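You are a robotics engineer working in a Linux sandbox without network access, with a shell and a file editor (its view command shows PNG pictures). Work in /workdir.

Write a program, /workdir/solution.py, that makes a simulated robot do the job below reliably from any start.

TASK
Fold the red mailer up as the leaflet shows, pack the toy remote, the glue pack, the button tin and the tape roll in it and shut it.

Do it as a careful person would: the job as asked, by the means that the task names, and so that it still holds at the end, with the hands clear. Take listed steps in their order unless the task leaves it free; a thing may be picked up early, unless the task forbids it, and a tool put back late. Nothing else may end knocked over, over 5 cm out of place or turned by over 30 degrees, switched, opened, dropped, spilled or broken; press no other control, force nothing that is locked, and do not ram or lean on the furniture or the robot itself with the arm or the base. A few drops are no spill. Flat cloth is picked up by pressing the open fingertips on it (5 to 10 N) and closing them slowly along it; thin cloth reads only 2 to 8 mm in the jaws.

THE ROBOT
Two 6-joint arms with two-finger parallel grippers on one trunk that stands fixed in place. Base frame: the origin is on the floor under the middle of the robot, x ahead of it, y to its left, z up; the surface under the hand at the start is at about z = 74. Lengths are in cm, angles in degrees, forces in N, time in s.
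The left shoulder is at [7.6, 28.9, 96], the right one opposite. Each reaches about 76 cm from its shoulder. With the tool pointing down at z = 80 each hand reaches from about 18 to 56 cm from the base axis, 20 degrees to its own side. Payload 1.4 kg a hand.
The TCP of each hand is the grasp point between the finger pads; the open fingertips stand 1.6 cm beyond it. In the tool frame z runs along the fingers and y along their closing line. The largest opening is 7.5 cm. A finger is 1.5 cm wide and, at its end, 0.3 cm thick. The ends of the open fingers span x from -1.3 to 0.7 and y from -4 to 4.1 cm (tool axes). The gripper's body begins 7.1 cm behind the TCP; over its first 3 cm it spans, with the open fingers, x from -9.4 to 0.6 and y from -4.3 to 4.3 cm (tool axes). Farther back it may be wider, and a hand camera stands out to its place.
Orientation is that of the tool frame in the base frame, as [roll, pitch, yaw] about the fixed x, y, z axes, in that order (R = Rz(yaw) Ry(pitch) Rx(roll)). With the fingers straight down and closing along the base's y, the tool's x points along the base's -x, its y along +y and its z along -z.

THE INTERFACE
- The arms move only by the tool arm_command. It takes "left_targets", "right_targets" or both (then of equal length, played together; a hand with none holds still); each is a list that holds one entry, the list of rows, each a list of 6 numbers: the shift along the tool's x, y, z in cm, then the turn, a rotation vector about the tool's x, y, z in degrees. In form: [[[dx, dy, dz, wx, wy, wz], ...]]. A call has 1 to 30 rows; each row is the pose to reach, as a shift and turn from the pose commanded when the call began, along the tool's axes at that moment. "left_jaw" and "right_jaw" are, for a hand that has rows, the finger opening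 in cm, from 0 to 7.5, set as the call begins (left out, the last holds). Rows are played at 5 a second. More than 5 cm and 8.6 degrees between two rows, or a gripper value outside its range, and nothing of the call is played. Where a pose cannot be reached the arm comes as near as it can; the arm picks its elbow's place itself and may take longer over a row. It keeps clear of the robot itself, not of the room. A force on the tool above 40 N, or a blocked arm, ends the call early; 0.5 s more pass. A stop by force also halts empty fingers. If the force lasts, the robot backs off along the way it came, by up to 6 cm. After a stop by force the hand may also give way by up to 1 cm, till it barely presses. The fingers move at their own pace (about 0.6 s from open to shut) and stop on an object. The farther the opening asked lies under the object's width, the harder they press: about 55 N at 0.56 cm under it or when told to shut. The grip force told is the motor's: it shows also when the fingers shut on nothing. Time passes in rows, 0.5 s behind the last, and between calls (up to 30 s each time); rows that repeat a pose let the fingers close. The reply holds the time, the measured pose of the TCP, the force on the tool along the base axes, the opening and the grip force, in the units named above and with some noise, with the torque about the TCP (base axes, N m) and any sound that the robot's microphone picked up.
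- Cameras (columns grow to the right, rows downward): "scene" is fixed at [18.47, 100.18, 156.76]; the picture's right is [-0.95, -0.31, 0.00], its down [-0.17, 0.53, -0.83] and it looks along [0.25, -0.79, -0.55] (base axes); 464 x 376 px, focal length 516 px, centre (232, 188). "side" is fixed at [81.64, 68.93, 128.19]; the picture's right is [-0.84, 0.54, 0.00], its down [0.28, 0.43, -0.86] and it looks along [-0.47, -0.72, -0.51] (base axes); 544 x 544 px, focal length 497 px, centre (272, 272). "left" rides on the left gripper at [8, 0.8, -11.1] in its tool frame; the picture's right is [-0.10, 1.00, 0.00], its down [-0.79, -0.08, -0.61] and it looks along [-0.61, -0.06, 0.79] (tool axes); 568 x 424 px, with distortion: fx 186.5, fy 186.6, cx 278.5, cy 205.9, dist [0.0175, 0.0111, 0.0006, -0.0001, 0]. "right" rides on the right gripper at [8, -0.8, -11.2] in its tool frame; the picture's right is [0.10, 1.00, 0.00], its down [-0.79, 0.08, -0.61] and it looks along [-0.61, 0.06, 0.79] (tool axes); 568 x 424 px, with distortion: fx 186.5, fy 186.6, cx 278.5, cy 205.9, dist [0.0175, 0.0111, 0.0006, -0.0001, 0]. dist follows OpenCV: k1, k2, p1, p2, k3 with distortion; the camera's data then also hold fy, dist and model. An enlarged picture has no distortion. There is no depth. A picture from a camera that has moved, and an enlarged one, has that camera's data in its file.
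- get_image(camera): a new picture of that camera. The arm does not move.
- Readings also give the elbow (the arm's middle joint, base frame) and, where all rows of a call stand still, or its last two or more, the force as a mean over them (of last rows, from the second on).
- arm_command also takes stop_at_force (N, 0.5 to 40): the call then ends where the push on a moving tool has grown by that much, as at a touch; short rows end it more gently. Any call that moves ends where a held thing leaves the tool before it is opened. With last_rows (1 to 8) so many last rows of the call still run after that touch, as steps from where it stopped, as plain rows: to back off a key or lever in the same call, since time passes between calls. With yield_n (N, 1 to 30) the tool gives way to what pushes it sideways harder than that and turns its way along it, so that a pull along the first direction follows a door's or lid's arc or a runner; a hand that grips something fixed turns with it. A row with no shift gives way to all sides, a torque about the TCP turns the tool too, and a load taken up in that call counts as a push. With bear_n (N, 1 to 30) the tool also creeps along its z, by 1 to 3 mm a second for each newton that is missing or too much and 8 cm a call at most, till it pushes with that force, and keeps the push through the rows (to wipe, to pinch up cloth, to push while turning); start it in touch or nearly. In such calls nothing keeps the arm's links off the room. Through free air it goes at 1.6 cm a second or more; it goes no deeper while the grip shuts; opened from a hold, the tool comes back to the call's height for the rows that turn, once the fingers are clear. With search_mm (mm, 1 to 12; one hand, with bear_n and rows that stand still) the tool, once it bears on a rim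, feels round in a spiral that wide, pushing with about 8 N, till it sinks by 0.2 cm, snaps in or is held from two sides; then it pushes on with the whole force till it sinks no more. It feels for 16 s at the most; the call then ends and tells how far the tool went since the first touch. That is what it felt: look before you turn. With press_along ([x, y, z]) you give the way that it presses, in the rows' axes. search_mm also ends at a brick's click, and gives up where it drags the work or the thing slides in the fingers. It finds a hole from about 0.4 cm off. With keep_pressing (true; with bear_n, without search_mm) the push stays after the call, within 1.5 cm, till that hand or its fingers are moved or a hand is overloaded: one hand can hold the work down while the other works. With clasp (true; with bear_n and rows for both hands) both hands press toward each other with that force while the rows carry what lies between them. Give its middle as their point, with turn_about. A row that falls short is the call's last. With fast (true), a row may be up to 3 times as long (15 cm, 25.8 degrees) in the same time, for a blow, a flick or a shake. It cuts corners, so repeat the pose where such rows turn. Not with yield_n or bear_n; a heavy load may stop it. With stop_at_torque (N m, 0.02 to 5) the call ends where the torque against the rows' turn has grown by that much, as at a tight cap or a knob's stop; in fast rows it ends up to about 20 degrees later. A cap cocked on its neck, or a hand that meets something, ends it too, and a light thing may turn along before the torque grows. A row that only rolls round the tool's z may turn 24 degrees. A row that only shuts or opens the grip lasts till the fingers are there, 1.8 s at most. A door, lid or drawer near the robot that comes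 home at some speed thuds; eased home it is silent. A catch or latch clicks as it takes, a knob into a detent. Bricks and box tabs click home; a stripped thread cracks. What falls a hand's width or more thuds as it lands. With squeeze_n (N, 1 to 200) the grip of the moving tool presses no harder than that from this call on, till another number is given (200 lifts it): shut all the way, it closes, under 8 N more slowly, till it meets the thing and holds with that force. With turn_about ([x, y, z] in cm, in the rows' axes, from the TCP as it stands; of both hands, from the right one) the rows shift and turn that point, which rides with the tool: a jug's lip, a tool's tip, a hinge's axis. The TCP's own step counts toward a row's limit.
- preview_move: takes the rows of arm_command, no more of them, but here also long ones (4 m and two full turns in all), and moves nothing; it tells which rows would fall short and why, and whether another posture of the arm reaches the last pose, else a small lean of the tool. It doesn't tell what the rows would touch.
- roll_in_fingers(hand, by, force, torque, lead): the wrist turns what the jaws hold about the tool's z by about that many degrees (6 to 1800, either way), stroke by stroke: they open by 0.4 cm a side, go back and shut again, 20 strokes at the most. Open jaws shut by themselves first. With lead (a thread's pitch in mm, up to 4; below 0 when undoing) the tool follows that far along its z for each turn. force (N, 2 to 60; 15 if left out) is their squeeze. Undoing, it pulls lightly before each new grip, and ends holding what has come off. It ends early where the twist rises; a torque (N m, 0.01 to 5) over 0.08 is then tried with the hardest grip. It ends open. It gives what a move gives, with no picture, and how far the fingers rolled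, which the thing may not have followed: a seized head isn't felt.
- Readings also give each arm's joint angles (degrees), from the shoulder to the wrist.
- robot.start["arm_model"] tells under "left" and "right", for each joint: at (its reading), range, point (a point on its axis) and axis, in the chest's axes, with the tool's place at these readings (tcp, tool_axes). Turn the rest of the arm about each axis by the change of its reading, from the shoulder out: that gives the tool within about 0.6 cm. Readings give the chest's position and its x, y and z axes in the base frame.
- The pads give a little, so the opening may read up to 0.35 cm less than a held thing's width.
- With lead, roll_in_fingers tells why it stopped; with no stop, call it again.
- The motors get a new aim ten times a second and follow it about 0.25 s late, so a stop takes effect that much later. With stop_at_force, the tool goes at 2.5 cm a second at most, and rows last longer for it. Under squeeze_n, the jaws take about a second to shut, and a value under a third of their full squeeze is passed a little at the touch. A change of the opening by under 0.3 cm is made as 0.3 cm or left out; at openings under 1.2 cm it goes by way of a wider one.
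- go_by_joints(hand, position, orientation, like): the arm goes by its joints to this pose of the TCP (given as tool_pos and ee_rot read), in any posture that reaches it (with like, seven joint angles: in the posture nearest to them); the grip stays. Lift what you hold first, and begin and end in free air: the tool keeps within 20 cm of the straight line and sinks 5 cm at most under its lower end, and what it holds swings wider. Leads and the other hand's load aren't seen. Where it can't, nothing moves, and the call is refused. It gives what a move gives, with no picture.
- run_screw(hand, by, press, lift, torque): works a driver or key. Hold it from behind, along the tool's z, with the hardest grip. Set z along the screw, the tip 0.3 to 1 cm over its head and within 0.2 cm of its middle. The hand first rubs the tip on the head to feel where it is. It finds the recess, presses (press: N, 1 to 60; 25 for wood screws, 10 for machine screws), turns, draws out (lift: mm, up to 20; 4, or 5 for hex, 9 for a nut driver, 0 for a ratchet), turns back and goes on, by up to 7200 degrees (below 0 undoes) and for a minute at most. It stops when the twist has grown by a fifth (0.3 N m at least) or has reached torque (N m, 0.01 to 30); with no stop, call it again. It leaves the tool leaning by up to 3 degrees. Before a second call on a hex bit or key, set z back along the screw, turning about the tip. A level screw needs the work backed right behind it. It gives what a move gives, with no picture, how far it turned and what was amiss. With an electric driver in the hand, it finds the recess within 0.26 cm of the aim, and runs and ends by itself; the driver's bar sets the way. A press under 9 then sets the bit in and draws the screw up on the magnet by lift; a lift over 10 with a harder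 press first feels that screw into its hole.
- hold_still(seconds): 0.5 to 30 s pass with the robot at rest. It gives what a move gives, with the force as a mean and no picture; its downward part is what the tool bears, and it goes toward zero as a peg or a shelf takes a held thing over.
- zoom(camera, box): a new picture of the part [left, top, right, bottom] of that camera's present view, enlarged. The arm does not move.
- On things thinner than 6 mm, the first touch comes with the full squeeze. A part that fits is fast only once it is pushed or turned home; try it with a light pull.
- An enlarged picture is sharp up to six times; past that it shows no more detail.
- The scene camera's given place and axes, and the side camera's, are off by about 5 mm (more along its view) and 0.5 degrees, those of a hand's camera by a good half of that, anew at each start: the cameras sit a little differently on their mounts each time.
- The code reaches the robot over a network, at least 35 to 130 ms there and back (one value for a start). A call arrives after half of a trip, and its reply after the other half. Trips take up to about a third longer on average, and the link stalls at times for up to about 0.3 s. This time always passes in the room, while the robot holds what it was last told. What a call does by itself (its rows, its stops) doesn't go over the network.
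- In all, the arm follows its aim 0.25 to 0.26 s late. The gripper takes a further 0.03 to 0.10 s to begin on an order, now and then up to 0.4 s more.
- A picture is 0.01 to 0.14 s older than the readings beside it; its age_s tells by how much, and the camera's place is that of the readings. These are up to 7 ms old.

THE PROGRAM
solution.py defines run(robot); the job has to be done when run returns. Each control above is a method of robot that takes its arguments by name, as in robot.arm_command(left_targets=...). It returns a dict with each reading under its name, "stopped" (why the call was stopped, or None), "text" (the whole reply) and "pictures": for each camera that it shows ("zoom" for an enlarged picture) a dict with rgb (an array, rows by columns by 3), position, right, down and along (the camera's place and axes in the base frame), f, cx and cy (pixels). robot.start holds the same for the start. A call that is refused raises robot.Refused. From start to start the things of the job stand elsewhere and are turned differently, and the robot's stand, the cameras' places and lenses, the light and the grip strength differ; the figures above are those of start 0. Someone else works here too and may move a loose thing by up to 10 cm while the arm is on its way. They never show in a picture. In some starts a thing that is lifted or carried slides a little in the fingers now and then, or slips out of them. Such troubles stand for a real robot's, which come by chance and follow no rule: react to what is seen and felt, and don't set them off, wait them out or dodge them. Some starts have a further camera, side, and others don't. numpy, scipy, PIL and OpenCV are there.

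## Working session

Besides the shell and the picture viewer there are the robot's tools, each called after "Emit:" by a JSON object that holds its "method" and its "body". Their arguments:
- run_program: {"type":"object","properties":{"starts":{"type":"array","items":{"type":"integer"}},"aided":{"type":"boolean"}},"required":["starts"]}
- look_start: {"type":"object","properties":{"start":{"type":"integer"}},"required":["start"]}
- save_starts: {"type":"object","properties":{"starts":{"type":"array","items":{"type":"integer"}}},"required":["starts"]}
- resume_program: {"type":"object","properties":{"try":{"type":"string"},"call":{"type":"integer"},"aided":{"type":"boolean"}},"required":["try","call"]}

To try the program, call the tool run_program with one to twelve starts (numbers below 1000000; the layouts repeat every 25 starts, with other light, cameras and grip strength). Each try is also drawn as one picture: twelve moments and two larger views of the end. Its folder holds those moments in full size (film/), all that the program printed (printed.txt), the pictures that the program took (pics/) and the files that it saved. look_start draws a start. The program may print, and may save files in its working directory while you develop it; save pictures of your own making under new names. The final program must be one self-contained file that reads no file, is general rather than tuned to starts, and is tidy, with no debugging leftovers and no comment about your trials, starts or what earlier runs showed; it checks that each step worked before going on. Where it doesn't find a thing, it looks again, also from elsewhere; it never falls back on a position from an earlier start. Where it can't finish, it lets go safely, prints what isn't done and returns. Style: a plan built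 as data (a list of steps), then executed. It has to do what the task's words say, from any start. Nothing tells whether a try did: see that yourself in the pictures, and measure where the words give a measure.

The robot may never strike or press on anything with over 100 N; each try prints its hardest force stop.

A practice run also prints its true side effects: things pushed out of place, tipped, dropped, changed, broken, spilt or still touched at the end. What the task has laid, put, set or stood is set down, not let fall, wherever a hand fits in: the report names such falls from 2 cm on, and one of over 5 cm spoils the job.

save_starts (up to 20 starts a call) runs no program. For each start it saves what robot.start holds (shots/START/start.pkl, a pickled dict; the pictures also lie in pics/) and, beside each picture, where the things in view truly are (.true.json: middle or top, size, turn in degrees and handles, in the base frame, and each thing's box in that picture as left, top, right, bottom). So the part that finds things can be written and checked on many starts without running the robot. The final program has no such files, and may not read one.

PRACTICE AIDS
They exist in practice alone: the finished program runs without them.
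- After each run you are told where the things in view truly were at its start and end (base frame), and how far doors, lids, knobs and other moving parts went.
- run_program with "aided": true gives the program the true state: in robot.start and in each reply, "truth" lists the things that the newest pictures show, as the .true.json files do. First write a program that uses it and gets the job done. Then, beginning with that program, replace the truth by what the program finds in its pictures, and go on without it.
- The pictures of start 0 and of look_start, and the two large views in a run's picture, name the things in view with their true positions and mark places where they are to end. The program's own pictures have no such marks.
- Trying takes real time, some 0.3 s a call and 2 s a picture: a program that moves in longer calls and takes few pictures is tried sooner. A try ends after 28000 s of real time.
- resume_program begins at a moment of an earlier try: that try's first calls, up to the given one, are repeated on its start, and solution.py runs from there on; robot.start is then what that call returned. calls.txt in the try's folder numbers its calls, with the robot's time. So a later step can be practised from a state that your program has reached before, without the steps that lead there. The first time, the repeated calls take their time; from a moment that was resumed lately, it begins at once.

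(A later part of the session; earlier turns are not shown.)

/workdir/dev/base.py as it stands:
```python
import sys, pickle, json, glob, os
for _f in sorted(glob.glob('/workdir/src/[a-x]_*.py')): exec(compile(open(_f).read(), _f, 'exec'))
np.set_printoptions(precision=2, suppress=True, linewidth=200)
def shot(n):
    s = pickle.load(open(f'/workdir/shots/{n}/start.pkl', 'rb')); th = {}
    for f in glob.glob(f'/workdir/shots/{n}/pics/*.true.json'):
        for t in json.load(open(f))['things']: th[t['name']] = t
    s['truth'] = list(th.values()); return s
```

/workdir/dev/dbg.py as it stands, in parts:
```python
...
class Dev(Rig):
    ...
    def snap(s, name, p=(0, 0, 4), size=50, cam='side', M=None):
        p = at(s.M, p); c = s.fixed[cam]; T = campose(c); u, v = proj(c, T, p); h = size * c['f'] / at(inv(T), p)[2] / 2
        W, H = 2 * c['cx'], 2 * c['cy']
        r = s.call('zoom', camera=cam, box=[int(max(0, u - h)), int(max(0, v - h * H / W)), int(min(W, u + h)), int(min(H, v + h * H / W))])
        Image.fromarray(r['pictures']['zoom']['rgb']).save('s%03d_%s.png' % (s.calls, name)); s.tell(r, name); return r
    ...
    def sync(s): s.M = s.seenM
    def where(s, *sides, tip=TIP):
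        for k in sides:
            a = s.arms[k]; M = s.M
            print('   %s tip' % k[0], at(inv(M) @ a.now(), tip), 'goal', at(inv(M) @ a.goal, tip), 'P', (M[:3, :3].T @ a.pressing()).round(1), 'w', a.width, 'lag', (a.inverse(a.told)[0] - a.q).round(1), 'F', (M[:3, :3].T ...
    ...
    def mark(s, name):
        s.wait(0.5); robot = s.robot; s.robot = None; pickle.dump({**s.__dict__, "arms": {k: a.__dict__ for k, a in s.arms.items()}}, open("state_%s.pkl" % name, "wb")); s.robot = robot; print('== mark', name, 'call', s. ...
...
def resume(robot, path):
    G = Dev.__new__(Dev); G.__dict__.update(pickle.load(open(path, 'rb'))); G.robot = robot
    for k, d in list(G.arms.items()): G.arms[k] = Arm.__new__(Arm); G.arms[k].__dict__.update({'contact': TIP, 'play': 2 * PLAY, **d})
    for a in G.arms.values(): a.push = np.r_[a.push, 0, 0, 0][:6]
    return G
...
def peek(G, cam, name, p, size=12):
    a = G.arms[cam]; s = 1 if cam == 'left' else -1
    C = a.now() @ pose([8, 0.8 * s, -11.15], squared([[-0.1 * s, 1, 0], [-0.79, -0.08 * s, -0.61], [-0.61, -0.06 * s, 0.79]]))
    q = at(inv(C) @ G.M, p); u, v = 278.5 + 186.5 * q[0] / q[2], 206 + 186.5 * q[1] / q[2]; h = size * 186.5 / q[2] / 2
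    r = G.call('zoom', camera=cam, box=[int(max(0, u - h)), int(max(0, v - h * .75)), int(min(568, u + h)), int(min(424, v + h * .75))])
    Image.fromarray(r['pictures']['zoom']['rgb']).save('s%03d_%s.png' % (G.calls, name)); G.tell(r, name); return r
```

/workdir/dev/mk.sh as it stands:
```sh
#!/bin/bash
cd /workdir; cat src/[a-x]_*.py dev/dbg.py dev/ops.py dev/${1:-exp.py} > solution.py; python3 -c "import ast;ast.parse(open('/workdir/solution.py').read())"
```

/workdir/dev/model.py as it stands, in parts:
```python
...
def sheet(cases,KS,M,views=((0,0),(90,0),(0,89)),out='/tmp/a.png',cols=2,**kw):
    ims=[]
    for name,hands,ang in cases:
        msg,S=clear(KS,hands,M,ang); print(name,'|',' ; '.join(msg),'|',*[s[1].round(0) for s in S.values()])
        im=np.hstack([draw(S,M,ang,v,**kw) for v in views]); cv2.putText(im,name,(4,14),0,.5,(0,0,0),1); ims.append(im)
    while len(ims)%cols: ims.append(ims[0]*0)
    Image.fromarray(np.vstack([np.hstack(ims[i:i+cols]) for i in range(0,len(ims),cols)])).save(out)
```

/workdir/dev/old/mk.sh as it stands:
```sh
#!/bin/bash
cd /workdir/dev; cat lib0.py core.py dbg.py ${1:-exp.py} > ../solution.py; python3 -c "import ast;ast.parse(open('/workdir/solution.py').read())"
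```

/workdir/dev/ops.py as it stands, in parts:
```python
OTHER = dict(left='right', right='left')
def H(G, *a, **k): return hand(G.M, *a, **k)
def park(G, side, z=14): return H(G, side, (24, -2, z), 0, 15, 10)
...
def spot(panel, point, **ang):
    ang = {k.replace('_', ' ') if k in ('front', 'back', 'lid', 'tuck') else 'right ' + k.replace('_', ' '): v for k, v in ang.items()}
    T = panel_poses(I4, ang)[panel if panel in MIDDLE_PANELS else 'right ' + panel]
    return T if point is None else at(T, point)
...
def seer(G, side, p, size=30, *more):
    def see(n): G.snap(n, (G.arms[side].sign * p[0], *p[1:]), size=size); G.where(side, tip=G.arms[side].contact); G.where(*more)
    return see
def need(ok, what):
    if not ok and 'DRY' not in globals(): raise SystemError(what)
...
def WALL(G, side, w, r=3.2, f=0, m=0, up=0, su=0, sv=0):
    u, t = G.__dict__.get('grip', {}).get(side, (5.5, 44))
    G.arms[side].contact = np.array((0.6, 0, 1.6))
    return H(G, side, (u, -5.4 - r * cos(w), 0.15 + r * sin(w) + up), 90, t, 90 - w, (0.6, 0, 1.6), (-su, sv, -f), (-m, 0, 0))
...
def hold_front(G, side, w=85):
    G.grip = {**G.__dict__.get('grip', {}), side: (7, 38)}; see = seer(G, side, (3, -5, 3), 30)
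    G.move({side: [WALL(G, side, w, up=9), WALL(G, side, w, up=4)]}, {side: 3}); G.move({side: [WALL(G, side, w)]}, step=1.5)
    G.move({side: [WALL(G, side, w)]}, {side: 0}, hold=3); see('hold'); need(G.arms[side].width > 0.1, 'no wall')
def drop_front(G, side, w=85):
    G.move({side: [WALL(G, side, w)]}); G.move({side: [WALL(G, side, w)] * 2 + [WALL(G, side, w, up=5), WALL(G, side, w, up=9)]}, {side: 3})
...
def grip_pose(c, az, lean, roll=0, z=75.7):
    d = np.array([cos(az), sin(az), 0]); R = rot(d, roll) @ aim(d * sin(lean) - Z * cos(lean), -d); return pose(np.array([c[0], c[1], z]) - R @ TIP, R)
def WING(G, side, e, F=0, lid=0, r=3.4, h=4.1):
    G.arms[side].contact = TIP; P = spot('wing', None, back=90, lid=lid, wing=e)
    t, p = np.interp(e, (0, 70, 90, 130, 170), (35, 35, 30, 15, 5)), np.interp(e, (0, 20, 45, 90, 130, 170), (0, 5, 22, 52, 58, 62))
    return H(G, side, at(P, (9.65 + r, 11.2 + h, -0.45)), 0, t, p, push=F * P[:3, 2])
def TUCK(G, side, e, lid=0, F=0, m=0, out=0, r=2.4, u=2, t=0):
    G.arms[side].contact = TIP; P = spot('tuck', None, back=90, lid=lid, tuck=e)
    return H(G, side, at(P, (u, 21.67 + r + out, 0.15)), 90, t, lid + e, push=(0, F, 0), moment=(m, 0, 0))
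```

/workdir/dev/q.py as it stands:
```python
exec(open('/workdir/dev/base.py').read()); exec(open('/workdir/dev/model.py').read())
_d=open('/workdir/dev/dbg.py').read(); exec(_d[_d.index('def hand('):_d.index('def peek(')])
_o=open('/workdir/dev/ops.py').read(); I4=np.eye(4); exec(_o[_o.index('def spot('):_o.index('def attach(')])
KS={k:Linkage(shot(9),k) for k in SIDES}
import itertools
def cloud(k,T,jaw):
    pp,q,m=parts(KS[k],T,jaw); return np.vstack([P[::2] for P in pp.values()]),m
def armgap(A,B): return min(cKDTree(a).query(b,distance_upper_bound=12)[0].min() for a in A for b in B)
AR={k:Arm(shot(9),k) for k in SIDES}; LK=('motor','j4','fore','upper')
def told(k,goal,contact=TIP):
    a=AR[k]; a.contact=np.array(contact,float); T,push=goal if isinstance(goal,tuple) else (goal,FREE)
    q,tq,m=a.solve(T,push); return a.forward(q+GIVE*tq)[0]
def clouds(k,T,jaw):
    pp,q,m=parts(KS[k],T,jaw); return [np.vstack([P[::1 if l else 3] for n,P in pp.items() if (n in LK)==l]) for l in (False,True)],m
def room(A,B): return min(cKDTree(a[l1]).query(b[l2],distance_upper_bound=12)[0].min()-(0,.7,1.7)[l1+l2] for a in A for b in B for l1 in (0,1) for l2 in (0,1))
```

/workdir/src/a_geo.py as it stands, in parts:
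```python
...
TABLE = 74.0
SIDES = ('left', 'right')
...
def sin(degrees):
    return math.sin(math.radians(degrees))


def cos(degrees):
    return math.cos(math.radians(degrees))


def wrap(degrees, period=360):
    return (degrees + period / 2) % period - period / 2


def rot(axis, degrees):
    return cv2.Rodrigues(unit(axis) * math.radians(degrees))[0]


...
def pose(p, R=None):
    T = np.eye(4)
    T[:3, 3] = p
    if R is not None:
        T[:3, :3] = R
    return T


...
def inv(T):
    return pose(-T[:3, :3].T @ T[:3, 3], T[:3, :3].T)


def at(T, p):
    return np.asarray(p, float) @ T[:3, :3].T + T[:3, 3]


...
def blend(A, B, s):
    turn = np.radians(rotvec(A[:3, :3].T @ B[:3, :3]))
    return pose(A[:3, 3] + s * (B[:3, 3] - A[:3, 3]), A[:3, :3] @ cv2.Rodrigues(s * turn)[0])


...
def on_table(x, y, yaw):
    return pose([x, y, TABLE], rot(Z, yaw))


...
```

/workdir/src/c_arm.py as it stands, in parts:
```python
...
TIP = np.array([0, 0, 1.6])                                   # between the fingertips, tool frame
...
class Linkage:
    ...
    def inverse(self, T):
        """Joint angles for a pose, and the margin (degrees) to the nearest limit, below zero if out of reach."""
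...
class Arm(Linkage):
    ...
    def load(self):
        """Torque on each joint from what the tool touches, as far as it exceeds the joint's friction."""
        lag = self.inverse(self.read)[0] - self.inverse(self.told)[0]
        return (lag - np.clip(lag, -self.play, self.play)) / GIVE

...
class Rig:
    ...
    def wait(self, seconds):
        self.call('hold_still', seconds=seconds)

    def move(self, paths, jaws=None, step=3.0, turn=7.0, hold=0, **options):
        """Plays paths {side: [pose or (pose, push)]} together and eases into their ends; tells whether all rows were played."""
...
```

View /tmp/a.png

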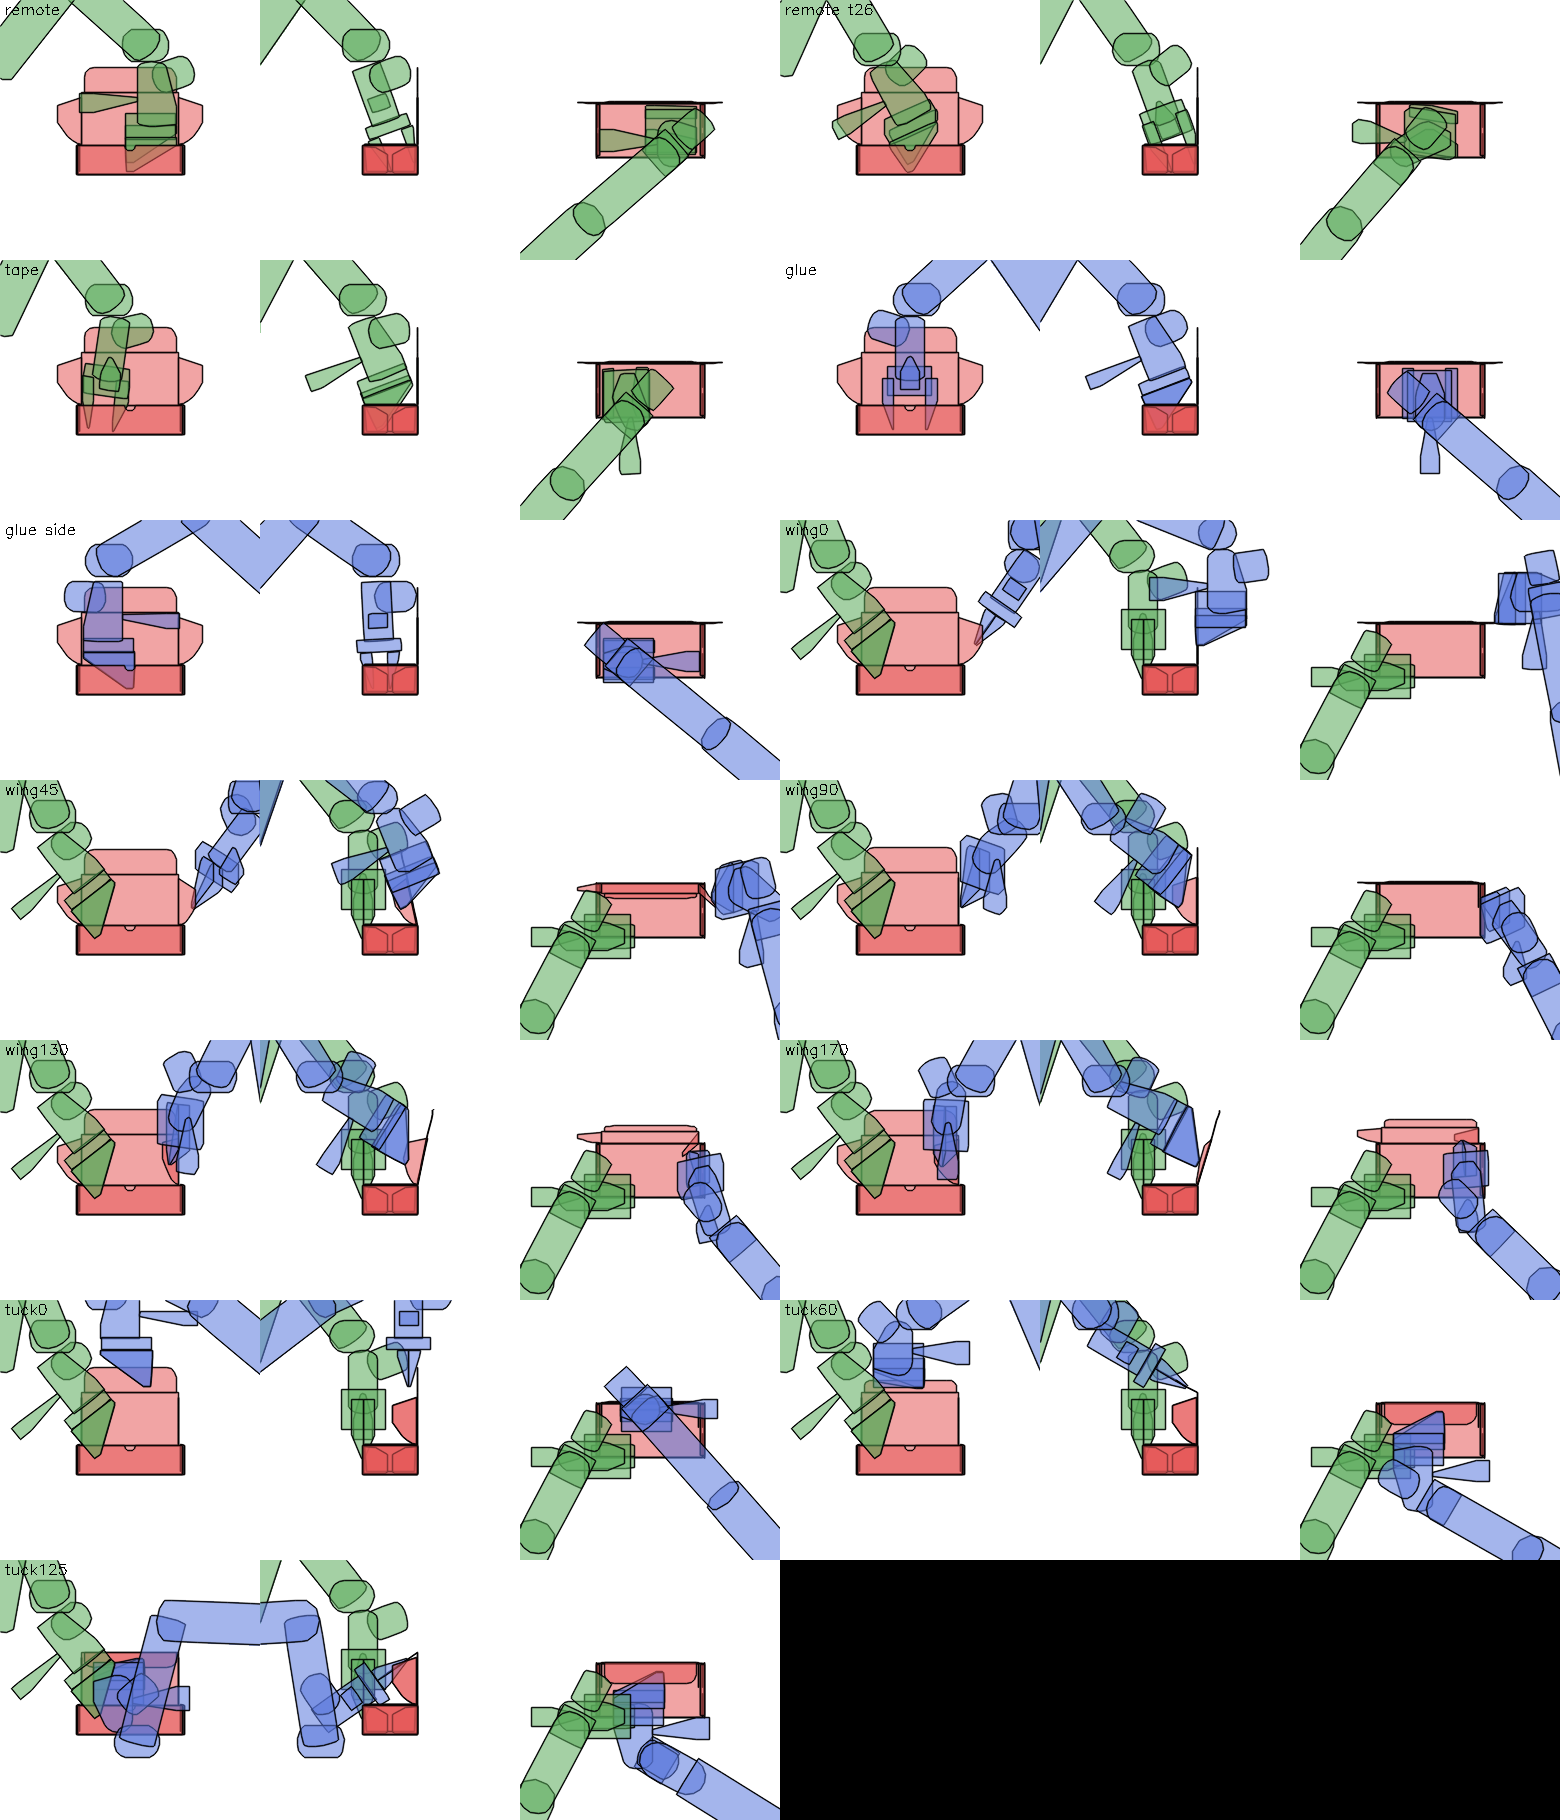

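```bash
cd /workdir; python3 - <<'E'
s=open('dev/ops.py').read()
i=s.index('def TUCK')
s=s[:i]+'''def TUCK(G, side, e, lid=0, F=0, m=0, out=0, r=2.6, u=5.5, t=45):
    G.arms[side].contact = TIP; P = spot('tuck', None, back=90, lid=lid, tuck=e)
    return H(G, side, at(P, (u + out * sin(t), 21.67 + r + out * cos(t), 0.15)), 90, t, lid + e, push=(0, F, 0), moment=(m, 0, 0))
def CORNER(G, side, lid, e, r=3.0, t=35, u=2, pitch=None, up=0, fz=0):
    """Front fingertip on the tuck, back fingertip on the lid; also the opening."""
    a, b = spot('tuck', (u, 21.67 + r, 0), back=90, lid=lid, tuck=e), spot('lid', (u, 21.67 - r, 0), back=90, lid=lid)
    w = np.linalg.norm(a - b); p = lid - (180 - e) / 2 if pitch is None else pitch; G.arms[side].contact = np.array((0.6, 0, 1.6))
    return H(G, side, a + Z * up, 90, t, p, (0.6, -w / 2, 1.6), push=(0, 0, -fz)), w
ITEMS = {'toy remote': ('left', (14, 4, 1.8), (0, 2.55)), 'tape roll': ('left', (4.1, 4.1, 1.9), (5.95, -2.1)), 'glue pack': ('right', (5.8, 2.6, 2), (0, -2.1)), 'button tin': ('right', (3.9, 3.9, 2), (6, -2.1))}
def body_room(T):
    P = at(T, [(10, 1.9, -13.4), (10, -1.9, -13.4), (10, 1.9, -10.6), (10, -1.9, -10.6), (-4.4, 0, -19.7)])
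    return min(np.maximum(P[:, 0] - 16.8, P[:, 2] - 86.3).min(), (np.hypot(P[:, 0] - 6, abs(P[:, 1]) - 30) - 5.5).min())
def choose_grip(G, name, c, yaw):
    side, size, _ = ITEMS[name]; a = G.arms[side]; rad = math.degrees(math.atan2(c[1] + 30 * a.sign, c[0] - 6)); out = []
    ways = [(rad + d, False) for d in range(-60, 61, 15)] if size[0] == size[1] else [(yaw + d, d % 180 == 0) for d in range(0, 360, 180 if size[0] > 7 else 90)]
    for az, across in ways:
        for lean in range(0 if size[0] > 7 else 21, 50, 3):
            for roll in (0, -7, 7, -14, 14):
                T = grip_pose(c, az, lean, roll, c[2] - size[2] / 2 + 0.75)
                if all(a.inverse(U)[1] > 5 and body_room(U) > 1 for U in (T, T @ pose([0, 0, -5]), pose([0, 0, 3]) @ T)): out.append((lean + 3 * abs(roll) + abs(wrap(az - rad)) / 10 + 8 * across, az, lean, roll, across))
    return min(out)[1:]
def pack(G, name):
    side, size, target = ITEMS[name]; a = G.arms[side]; a.contact = TIP; x = G.things[name]; c = np.array(x['centre'])
    az, lean, roll, across = choose_grip(G, name, c, x['yaw']); print('   grip', name, az, lean, roll, across)
    long, w = (size[0], size[1]) if across else (size[1], size[0]); T = grip_pose(c, az, lean, roll, c[2] - size[2] / 2 + 0.75)
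    U = T @ pose([0, 0, -5]); G.move({side: [pose([0, 0, 5]) @ U, U]}, {side: min(7.5, w + 2.5)}); G.move({side: [T]}, step=1.2, hold=1)
    G.move({side: [T]}, {side: 0}, hold=5, squeeze_n=10); G.where(side); need(a.width > w - 0.7, 'no item'); held = a.width
    Ri = rot(Y, lean).T @ np.diag([-1., 1, -1]); Ri = grip_pose(c, 0, lean)[:3, :3].T
    foot = TIP + Ri @ (0, 0, -0.75); rim = foot + np.array([(i * long / 2, j * w / 2, 0) for i in (-1, 1) for j in (-1, 1)]) @ Ri.T * (0.8 if size[0] == size[1] else 1)
    way = (90, lean, 22 if size[0] > 7 else 0) if across else (0, -8 if target[0] else 0, 21); v = target[1] + (0.5 if across and size[0] < 7 else 0)
    P = H(G, side, (target[0], v, 0.3), *way, tip=foot * (1, a.sign, 1)); P[2, 3] += TABLE + 0.3 - at(P, rim)[:, 2].min(); print('   place tip', at(inv(G.M) @ P, TIP))
    up = lambda T, z: pose([0, 0, z]) @ T; A = P @ pose([0, 0, -8.5])
    G.move({side: [up(T, 3), blend(up(T, 8), pose(-4 * G.M[:3, 1]) @ A, 0.4), pose(-2 * G.M[:3, 1]) @ A, A]}); G.where(side); need(a.width > held - 0.5, 'lost')
    G.move({side: [P @ pose([0, 0, -1.5]), P, (P, np.r_[0, 0, -1.5, 0, 0, 0])]}, step=1, hold=1); G.snap('set', (0, 0, 3), 26); G.where(side)
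    G.move({side: [P]}, {side: max(held, w) + 0.7}, hold=3, squeeze_n=200); G.move({side: [P @ pose([0, 0, -2]), A, park(G, side)]}, step=1.5); G.snap('packed', (0, 0, 3), 26); G.sync()
    r = peek(G, side, 'in', (0, 0, 1), 26); print('   ', [(n, at(inv(G.M), t['centre']).round(1), t['yaw'], t['tilt']) for n, t in G.things.items() if n in ITEMS])
def fold_wing(G, side, top=172):
    o = OTHER[side]; see = seer(G, side, (7, 3, 9), 30)
    def A(e, k=1):
        F = k * min(1 + e / 60, 3.3); return WING(G, side, e, F, 5 * F * cos(e))
    T = WING(G, side, -22)[0]
    G.move({side: [pose(at(G.M, (5 * G.arms[side].sign, -8, 3)) - G.M[:3, 3]) @ T, pose(at(G.M, (4 * G.arms[side].sign, 0, 2)) - G.M[:3, 3]) @ T, T]}, {side: 0})
    for leg in ((0, 15, 30, 45), (60, 75, 90), (105, 120, 135), (150, 160, top)): G.move({side: [A(e) for e in leg]}, step=0.8, turn=5, hold=1); see('w%d' % leg[-1])
    G.wait(5); see('held')
    G.move({side: [A(150, 0.7), A(125, 0.4), A(100, 0), A(80, 0), H(G, side, (16, -2, 12), 0, 30, 35)]}, step=1.2); see('free')
def crease_tuck(G, side, top=110):
    a = G.arms[side]; see = seer(G, side, (3, 0, 13), 34, OTHER[side])
    G.move({side: [pose(at(G.M, (4 * a.sign, -8, 0)) - G.M[:3, 3]) @ TUCK(G, side, 0, out=6)[0], TUCK(G, side, 0, out=6)]}, {side: 4.5}); G.move({side: [TUCK(G, side, 0)]}, step=1.5); see('at')
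    G.move({side: [TUCK(G, side, 0)]}, {side: 0}, hold=3); see('pinch'); need(a.width > 0.1, 'no tuck')
    def A(e, M): return TUCK(G, side, e, 0, M / 10.47, M * (1 + 2.6 * cos(e) / 10.47))
    for leg in ((10, 25, 40, 55), (70, 85, 100, top)): G.move({side: [A(e, min(0.6 * e, 6 + 0.22 * e)) for e in leg]}, turn=6, hold=2); see('t%d' % leg[-1])
    G.move({side: [A(90, 17), A(70, 6), A(58, 0)]}); G.move({side: [A(58, 0)] * 2 + [TUCK(G, side, 58, out=6)]}, {side: 4}); see('free')
'''
open('dev/ops.py','w').write(s)
E
cat > /tmp/r.py <<'E'
exec(open('/workdir/dev/q.py').read())
class G: M=on_table(38.5,1.7,-90); arms=AR
exec(open('/workdir/dev/ops.py').read())
TR={'front':90,'back':90}
for s in SIDES: TR.update({s+' front ear':90,s+' back ear':90,s+' outer':90,s+' top':81,s+' inner':99})
cases=[('glue side%d'%t,{'right':(H(G,'right',(0,-1.6,1.05),90,t,0),3.3)},TR) for t in (21,40)]
G.grip={'left':(7,38)}; W={'right wing':90,'left wing':90}
for e in (0,60,110): cases.append(('tuck%d'%e,{'right':(TUCK(G,'right',e)[0],0),'left':(WALL(G,'left',90)[0],0)},{**TR,'tuck':e,**W}))
for l,e,p in ((0,58,0),(25,58,0),(52,60,None),(52,118,None),(69,118,None)):
    T,w=CORNER(G,'right',l,e,pitch=p); cases.append(('corner%d %d w%.1f'%(l,e,w),{'right':(T[0],w)},{**TR,'tuck':e,'lid':l,**W}))
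sheet(cases,KS,G.M,size=260,scale=5)
E
python3 /tmp/r.py | sed 's/ ; l\.f[+-]\/[A-Za-z ]* [0-9.]*//g'
```

```text
glue side21 | r.f+/floor 0.5 ; r.f+/front 0.1 ; r.f-/floor 0.5 ; r.motor/tuck 0.0 | [ 43.  43.  96.  26.  75. -45.]
glue side40 | r.f+/floor 0.4 ; r.f+/front 0.0 ; r.f-/floor 0.4 ; r.body/front 0.3 ; r.motor/tuck 0.0 | [ 37.  38. 113.   2.  59. -45.]
tuck0 | r.f+/tuck 0.0 ; r.f-/tuck 0.0 | [ 23.  26.  86.  46.  50. -58.] [ 27.  21. 132.   8.  57. -57.]
tuck60 | r.f+/tuck 0.0 ; r.f-/tuck 0.0 | [ 37.   6. 150. -45.  79. -72.] [ 27.  21. 132.   8.  57. -57.]
tuck110 | r LIMIT -47 [  39.   67.  144. -135.   82. -103.] ; r.f+/tuck 0.0 ; r.f+/Rwing 0.0 ; r.f-/tuck 0.0 ; r.f-/Rwing 0.7 | [  39.   67.  144. -135.   82. -103.] [ 27.  21. 132.   8.  57. -57.]
corner0 58 w5.4 | r.f-/tuck 0.0 | [ 36.  23.  88.  46.  62. -49.]
corner25 58 w5.4 | r.f-/tuck 0.0 | [ 40.  15. 104.  36.  64. -44.]
corner52 60 w5.3 | r.f-/tuck 0.0 | [ 41.  18. 111.  31.  60. -41.]
corner52 118 w3.3 | r.f-/lid 0.7 ; r.f-/tuck 0.0 | [ 48.  12. 132.  -4.  80. -45.]
corner69 118 w3.3 | r.f-/lid 0.7 ; r.f-/tuck 0.0 | [ 55.  20. 146. -36.  95. -49.]
```

View /tmp/a.png

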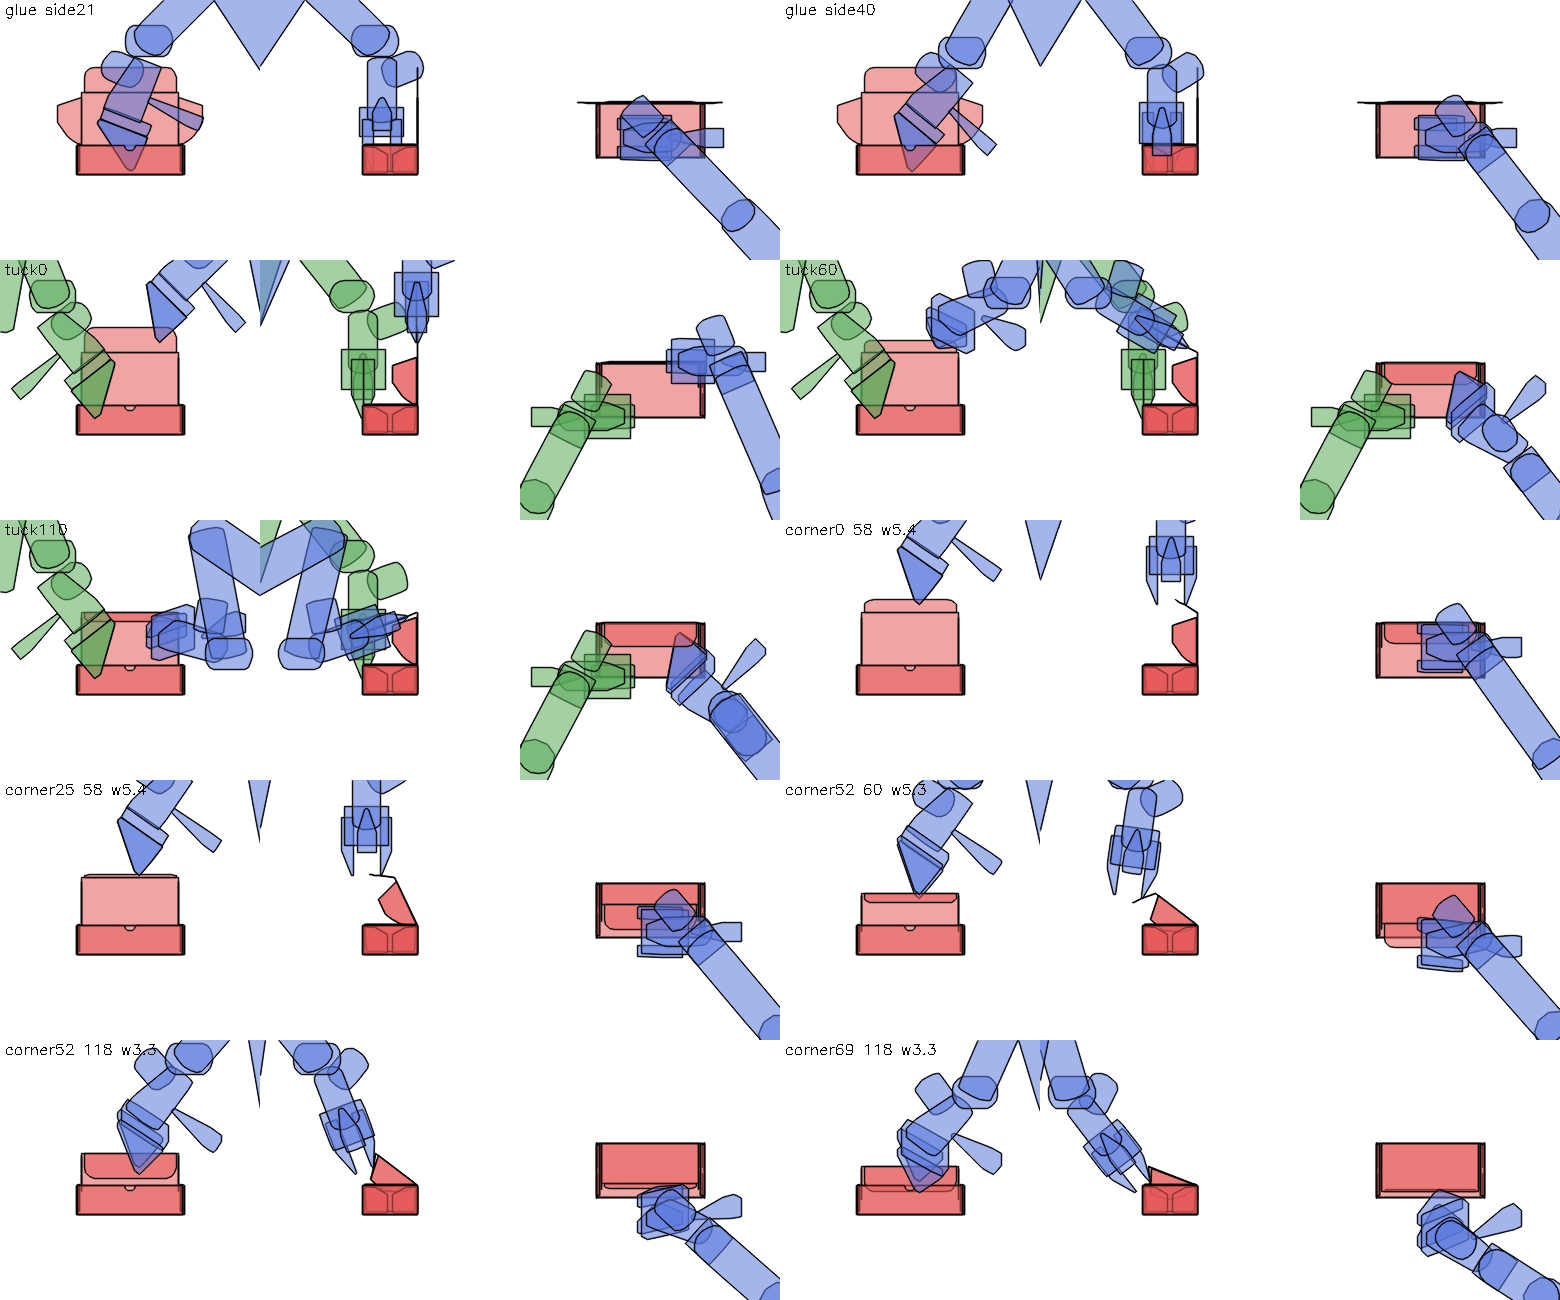

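```bash
cd /workdir; sed -i 's/return H(G, side, a + Z \* up, 90, t, p, (0.6, -w \/ 2, 1.6)/return H(G, side, a + Z * up, 90, t, p, (0.6, w \/ 2, 1.6)/' dev/ops.py; cat > /tmp/r.py <<'E'
exec(open('/workdir/dev/q.py').read())
class G: M=on_table(38.5,1.7,-90); arms=AR
exec(open('/workdir/dev/ops.py').read())
for M in (on_table(36,-5,-90),on_table(38.5,1.7,-90),on_table(41,6,-90)):
  G.M=M
  for t in (20,30,45,55,65,75,85):
    row=[]
    for lid in (0,-20):
        ok=[e for e in range(0,140,5) if KS['right'].inverse(TUCK(G,'right',e,lid,t=t)[0])[1]>5]
        row.append((lid,ok[0],ok[-1],KS['right'].inverse(TUCK(G,'right',ok[-1],lid,t=t)[0])[0].round(0)) if ok else None)
    print(M[:2,3],t,*row)
E
python3 /tmp/r.py
```

```text
[36. -5.] 20 (0, 0, 75, array([ 49.,  12., 163., -69., 118., -77.])) (-20, 15, 95, array([ 43.,  18., 157., -70., 112., -79.]))
[36. -5.] 30 (0, 0, 75, array([ 42.,  12., 167., -76., 101., -80.])) (-20, 10, 95, array([ 37.,  18., 161., -76.,  96., -81.]))
[36. -5.] 45 (0, 0, 70, array([ 29.,   5., 168., -69.,  72., -80.])) (-20, 5, 95, array([ 25.,  20., 163., -81.,  69., -83.]))
[36. -5.] 55 (0, 0, 70, array([ 20.,  10., 167., -73.,  54., -82.])) (-20, 0, 95, array([ 17.,  23., 161., -83.,  52., -84.]))
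[36. -5.] 65 (0, 0, 70, array([ 12.,  15., 164., -75.,  37., -83.])) (-20, 0, 95, array([ 11.,  26., 157., -82.,  36., -85.]))
[36. -5.] 75 (0, 0, 70, array([  7.,  21., 159., -76.,  22., -83.])) (-20, 0, 95, array([  6.,  30., 151., -81.,  21., -86.]))
[36. -5.] 85 (0, 30, 70, array([  4.,  28., 153., -79.,   9., -82.])) (-20, 55, 95, array([  3.,  35., 144., -80.,   8., -84.]))
[38.5  1.7] 20 (0, 0, 80, array([ 55.,  27., 148., -74., 124., -80.])) (-20, 20, 100, array([ 50.,  31., 142., -73., 119., -81.]))
[38.5  1.7] 30 (0, 0, 80, array([ 50.,  27., 153., -80., 109., -82.])) (-20, 15, 100, array([ 45.,  31., 147., -79., 104., -83.]))
[38.5  1.7] 45 (0, 0, 75, array([ 40.,  20., 156., -76.,  84., -80.])) (-20, 5, 95, array([ 35.,  25., 150., -74.,  79., -81.]))
[38.5  1.7] 55 (0, 0, 75, array([ 32.,  23., 157., -80.,  67., -81.])) (-20, 0, 95, array([ 29.,  27., 149., -77.,  63., -82.]))
[38.5  1.7] 65 (0, 0, 75, array([ 26.,  26., 154., -82.,  50., -82.])) (-20, 0, 95, array([ 23.,  31., 147., -78.,  47., -82.]))
[38.5  1.7] 75 (0, 0, 70, array([ 20.,  27., 150., -77.,  34., -78.])) (-20, 0, 95, array([ 18.,  34., 142., -79.,  33., -82.]))
[38.5  1.7] 85 (0, 0, 70, array([ 16.,  33., 144., -82.,  21., -75.])) (-20, 0, 95, array([ 14.,  39., 136., -81.,  19., -79.]))
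[41.  6.] 20 (0, 5, 85, array([ 56.,  38., 136., -78., 126., -85.])) (-20, 30, 105, array([ 51.,  42., 130., -76., 121., -85.]))
[41.  6.] 30 (0, 0, 80, array([ 51.,  31., 141., -73., 111., -82.])) (-20, 25, 105, array([ 47.,  40., 135., -81., 107., -86.]))
[41.  6.] 45 (0, 0, 80, array([ 43.,  31., 146., -80.,  88., -83.])) (-20, 15, 100, array([ 39.,  35., 139., -77.,  84., -84.]))
[41.  6.] 55 (0, 0, 80, array([ 37.,  32., 146., -82.,  72., -84.])) (-20, 5, 100, array([ 33.,  36., 139., -79.,  68., -84.]))
[41.  6.] 65 (0, 0, 75, array([ 31.,  30., 144., -77.,  55., -81.])) (-20, 0, 100, array([ 28.,  38., 137., -79.,  53., -84.]))
[41.  6.] 75 (0, 0, 75, array([ 26.,  34., 141., -78.,  40., -80.])) (-20, 0, 100, array([ 23.,  41., 132., -79.,  38., -84.]))
[41.  6.] 85 (0, 0, 75, array([ 22.,  38., 135., -81.,  26., -78.])) (-20, 0, 105, array([ 20.,  46., 126., -82.,  25., -86.]))
```

```bash
cd /workdir; python3 - <<'E'
s=open('dev/ops.py').read()
i=s.index('    def A(e, M): return TUCK')
s=s[:i]+'''    def A(e, M, lid):
        F = (M - 0.6 * lid) / 10.47; P = spot('tuck', None, back=90, lid=lid, tuck=e); f = F * np.array([0, cos(lid), sin(lid)])
        T = TUCK(G, side, e, lid)[0]; m = M + 2.6 * F * cos(e)
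        return T, np.r_[G.M[:3, :3] @ f, G.M[:3, 0] * m]
    for leg in (((10, 0), (25, 0), (40, -3), (55, -8)), ((70, -14), (85, -20), (top, 73 - top))):
        G.move({side: [A(e, min(0.6 * e, 5 + 0.2 * e), l) for e, l in leg], o: [WALL(G, o, 89, f=16, m=8, sv=-leg[-1][0] / 45)]}, turn=6, hold=2); see('t%d' % leg[-1][0])
    G.wait(4)
    G.move({side: [A(80, 14, -18), A(62, 5, -10), A(52, 0, -6)], o: [WALL(G, o, 89, f=10, m=8)]}); see('back'); G.move({side: [A(52, 0, -6)] * 2 + [TUCK(G, side, 52, -6, out=6)]}, {side: 4}); see('free')
'''
s=s.replace("def crease_tuck(G, side, top=110):\n    a = G.arms[side];","def crease_tuck(G, side, top=100):\n    a = G.arms[side]; o = OTHER[side];")
open('dev/ops.py','w').write(s)
E
cat > dev/exp.py <<'E'
def run(robot):
    G = resume(robot, '/workdir/runs/057_start9/state_tray.pkl'); G.M = G.seenM
    things = {x['name']: x for x in pickle.load(open('/workdir/shots/9/start.pkl', 'rb')).get('truth', [])} or {n: dict(centre=c, yaw=y) for n, c, y in (('toy remote', (46.3, 36.3, 75.7), -5), ('glue pack', (49.2, -38.2, 75.8), -130), ('button tin', (39.8, -32.4, 75.8), 0), ('tape roll', (33.4, 37.8, 75.7), 0))}
    for n in ('toy remote', 'glue pack', 'tape roll', 'button tin'):
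        G.things = dict(things); pack(G, n)
    G.mark('packed')
    hold_front(G, 'right', 90); G.move({'right': [WALL(G, 'right', 89, f=14, m=8)]}); fold_wing(G, 'left'); G.sync()
    hold_front(G, 'left', 90); drop_front(G, 'right', 89); G.move({'left': [WALL(G, 'left', 89, f=14, m=8)], 'right': [park(G, 'right')]}); fold_wing(G, 'right'); G.sync(); G.mark('wings')
    crease_tuck(G, 'right'); G.mark('tuck')
E
bash dev/mk.sh; GAP=3 python3 dev/dry.py 9 | grep -E "IK|ARMS|Error|BODY|TABLE|mark|grip|place"
```

```text
   grip toy remote -5 0 0 True
   place tip [0.   2.27 1.74]
   grip glue pack -40 21 0 False
   place tip [ 0.   -2.1   1.05]
   grip tape roll 15.890144443108912 21 0 False
   place tip [-5.85 -2.1   1.26]
   grip button tin -4.061522677310569 21 0 False
   place tip [ 5.9  -2.1   1.25]
== mark packed call 244
== mark wings call 283
== mark tuck call 298
```

Emit:
{"method": "resume_program", "body": {"try": "057_start9", "call": 203, "aided": true}}

```text
start 9: the program crashed; ended at 373 s after 14 calls; force stops 0; side effects: glue pack is still touched; picture: runs/058_start9/film.png
truly, at the start (base frame, cm): red mailer middle [42.2, 4.6, 74.1], turned -92.0 degrees; toy remote middle [46.3, 36.3, 75.7], turned -5.0 degrees; red mailer inside top [42.6, 4.6, 74.3], turned -92.0 degrees; glue pack middle [49.2, -38.2, 75.8], turned -130.0 degrees; button tin middle [39.8, -32.4, 75.8], turned -122.0 degrees; tape roll middle [33.4, 37.8, 75.7], turned 83.0 degrees; red mailer right front ear middle [33.6, -8.0, 74.1], turned to -0.0 degrees (shut 90.0, open 0.0); red mailer right wall top middle [41.7, -12.4, 74.1], turned to 0.0 degrees (shut 90.0, open 0.0); red mailer right outer wall middle [41.8, -9.2, 74.1], turned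 to -0.0 degrees (shut 90.0, open 0.0); red mailer right inner wall middle [41.5, -15.6, 74.1], turned to 0.0 degrees (shut 90.0, open 0.0); red mailer left front ear middle [34.5, 17.7, 74.1], turned to -0.0 degrees (shut 90.0, open 0.0); red mailer front wall middle [34.0, 4.9, 74.1], turned to -0.0 degrees (shut 90.0, open 0.0); red mailer right back ear middle [50.0, -8.6, 74.1], turned to 0.0 degrees (shut 90.0, open 0.0); red mailer left outer wall middle [42.7, 18.3, 74.1], turned to -0.0 degrees (shut 90.0, open 0.0); red mailer left wall top middle [42.8, 21.6, 74.1], turned to 0.0 degrees (shut 90.0, open 0.0); red mailer left inner wall middle [42.9, 24.7, 74.1], turned to 0.0 degrees (shut 90.0, open 0.0)
truly, at the end (base frame, cm): red mailer middle [26.7, -13.2, 74.1], turned -60.0 degrees; toy remote middle [40.3, 2.0, 74.9], turned -84.0 degrees; red mailer inside top [27.1, -13.0, 74.3], turned -60.0 degrees; glue pack middle [24.9, -21.9, 83.5], turned -75.0 degrees; button tin middle [39.8, -32.5, 75.8], turned -122.0 degrees; tape roll middle [33.4, 37.8, 75.7], turned 83.0 degrees; red mailer right wall top middle [32.0, -22.3, 80.0], turned to 80.7 degrees (shut 90.0, open 0.0); red mailer front wall middle [22.0, -15.9, 77.0], turned to 89.7 degrees (shut 90.0, open 0.0); red mailer right inner wall middle [31.8, -22.0, 77.2], turned to 98.5 degrees (shut 90.0, open 0.0); red mailer right outer wall middle [32.2, -22.6, 77.1], turned to 89.6 degrees (shut 90.0, open 0.0); red mailer right lid wing middle [37.1, -20.8, 85.3], turned to -1.3 degrees (shut 90.0, open 0.0); red mailer right back ear middle [34.6, -20.8, 76.9], turned to 89.5 degrees (shut 90.0, open 0.0); red mailer lid middle [31.2, -10.6, 85.2], turned to 1.1 degrees (shut 90.0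, open 0.0); red mailer tuck flap middle [30.9, -10.7, 93.0], turned to 0.0 degrees (shut 90.0, open 0.0); red mailer back wall middle [31.4, -10.5, 77.1], turned to 90.8 degrees (shut 90.0, open 0.0); red mailer left wall top middle [21.4, -4.1, 80.0], turned to 81.8 degrees (shut 90.0, open 0.0)
truly, parts that move: red mailer right front ear turns from 90 (shut) to 0 (open) degrees: -0 at the start, -0 to 89.5 on the way, 89.5 at the end; red mailer right wall top turns from 90 (shut) to 0 (open) degrees: 0 at the start, 0 to 80.7 on the way, 80.7 at the end; red mailer right outer wall turns from 90 (shut) to 0 (open) degrees: -0 at the start, -0 to 89.6 on the way, 89.6 at the end; red mailer right inner wall turns from 90 (shut) to 0 (open) degrees: 0 at the start, 0 to 102.2 on the way, 98.5 at the end; red mailer left front ear turns from 90 (shut) to 0 (open) degrees: -0 at the start, -0 to 90 on the way, 89.5 at the end; red mailer front wall turns from 90 (shut) to 0 (open) degrees: -0 at the start, -0 to 89.7 on the way, 89.7 at the end; red mailer right back ear turns from 90 (shut) to 0 (open) degrees: 0 at the start, 0 to 89.5 on the way, 89.5 at the end; red mailer left outer wall turns from 90 (shut) to 0 (open) degrees: -0 at the start, -0 to 90.4 on the way, 89.6 at the end
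0.87   1.55] P [0.  0.1 0.9] w 4.0 lag [-0.   1.2 -0.9  0.6  0.6 -0.2] F [-0.6 -4.8  0.9]
   place tip [0.   2.27 1.74]
   l tip [-0.22 -1.05  9.38] goal [ 0.   -0.92  9.63] P [-0.  -0.7  1.9] w 3.96 lag [-0.3  1.4 -1.6  1.1 -0.5 -0.4] F [-5.4 -3.8 -0.6]
  [209 set] lid=2 LBE=90 LW=-1 RFE=90 RBE=90 RO=90 RT=81 RI=98 RW=-1 (27.0, -14.6, 74.1, -64.0, 0)
   l tip [-0.12  2.04  1.31] goal [0.   2.27 1.74] P [ 0.  -0.2  0.1] w 3.96 lag [-0.4  1.3 -0.6 -0.5 -0.8 -0.5] F [-1.5 -2.4  2.4]
  [212 packed] back=91 lid=2 RFE=90 RBE=90 RO=90 RT=81 RI=98 RW=-1 (27.0, -14.6, 74.1, -64.0, 0)
  [213 in] back=91 lid=2 RFE=90 RBE=90 RO=90 RT=81 RI=98 RW=-1 (27.0, -14.6, 74.1, -64.0, 0)
    [('toy remote', array([-9.1, 19.2,  0.9]), -84.0, 0), ('glue pack', array([31. ,  9.6,  1.8]), -130.0, 0), ('button tin', array([21.7,  3.7,  1.8]), -122.0, 0), ('tape roll', array([-44.3,  28.7,   1.7]), 83.0, 0)]
   grip glue pack -40 21 0 False
   r tip [31.03  9.72  1.63] goal [30.94  9.61  1.55] P [ 0.2  0.2 -0.5] w 5.65 lag [-0.3  0.7 -0.6  0.5  0.2  0.3] F [-3.8 -3.3  0.8]
   place tip [ 0.   -2.1   1.05]
  !! call 217 right hand out of reach, approached as far as the arm can: row 14 (row 14: the arm would meet the robot's body; short by 2.9 cm and 5.0 degrees)
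Traceback (most recent call last):
  File "solution.py", line 658, in run
    G.things = dict(things); pack(G, n)
                             ~~~~^^^^^^
  File "solution.py", line 629, in pack
    G.move({side: [up(T, 3), blend(up(T, 8), pose(-4 * G.M[:3, 1]) @ A, 0.4), pose(-2 * G.M[:3, 1]) @ A, A]}); G.where(side); need(a.width > held - 0.5, 'lost')
    ~~~~~~^^^^^^^^^^^^^^^^^^^^^^^^^^^^^^^^^^^^^^^^^^^^^^^^^^^^^^^^^^^^^^^^^^^^^^^^^^^^^^^^^^^^^^^^^^^^^^^^^^^
  File "solution.py", line 329, in move
    return self.play({side: self.arms[side].orders(aims + aims[-1:] * hold) for side, aims in rows.items()}, options)
           ~~~~~~~~~^^^^^^^^^^^^^^^^^^^^^^^^^^^^^^^^^^^^^^^^^^^^^^^^^^^^^^^^^^^^^^^^^^^^^^^^^^^^^^^^^^^^^^^^^^^^^^^^^
  File "solution.py", line 354, in play
    reply = self.call('arm_command', **arguments)
  File "solution.py", line 391, in call
    if 'out of reach' in r['text']: raise SystemError('short row')
                                    ^^^^^^^^^^^^^^^^^^^^^^^^^^^^^^
SystemError: short row
```

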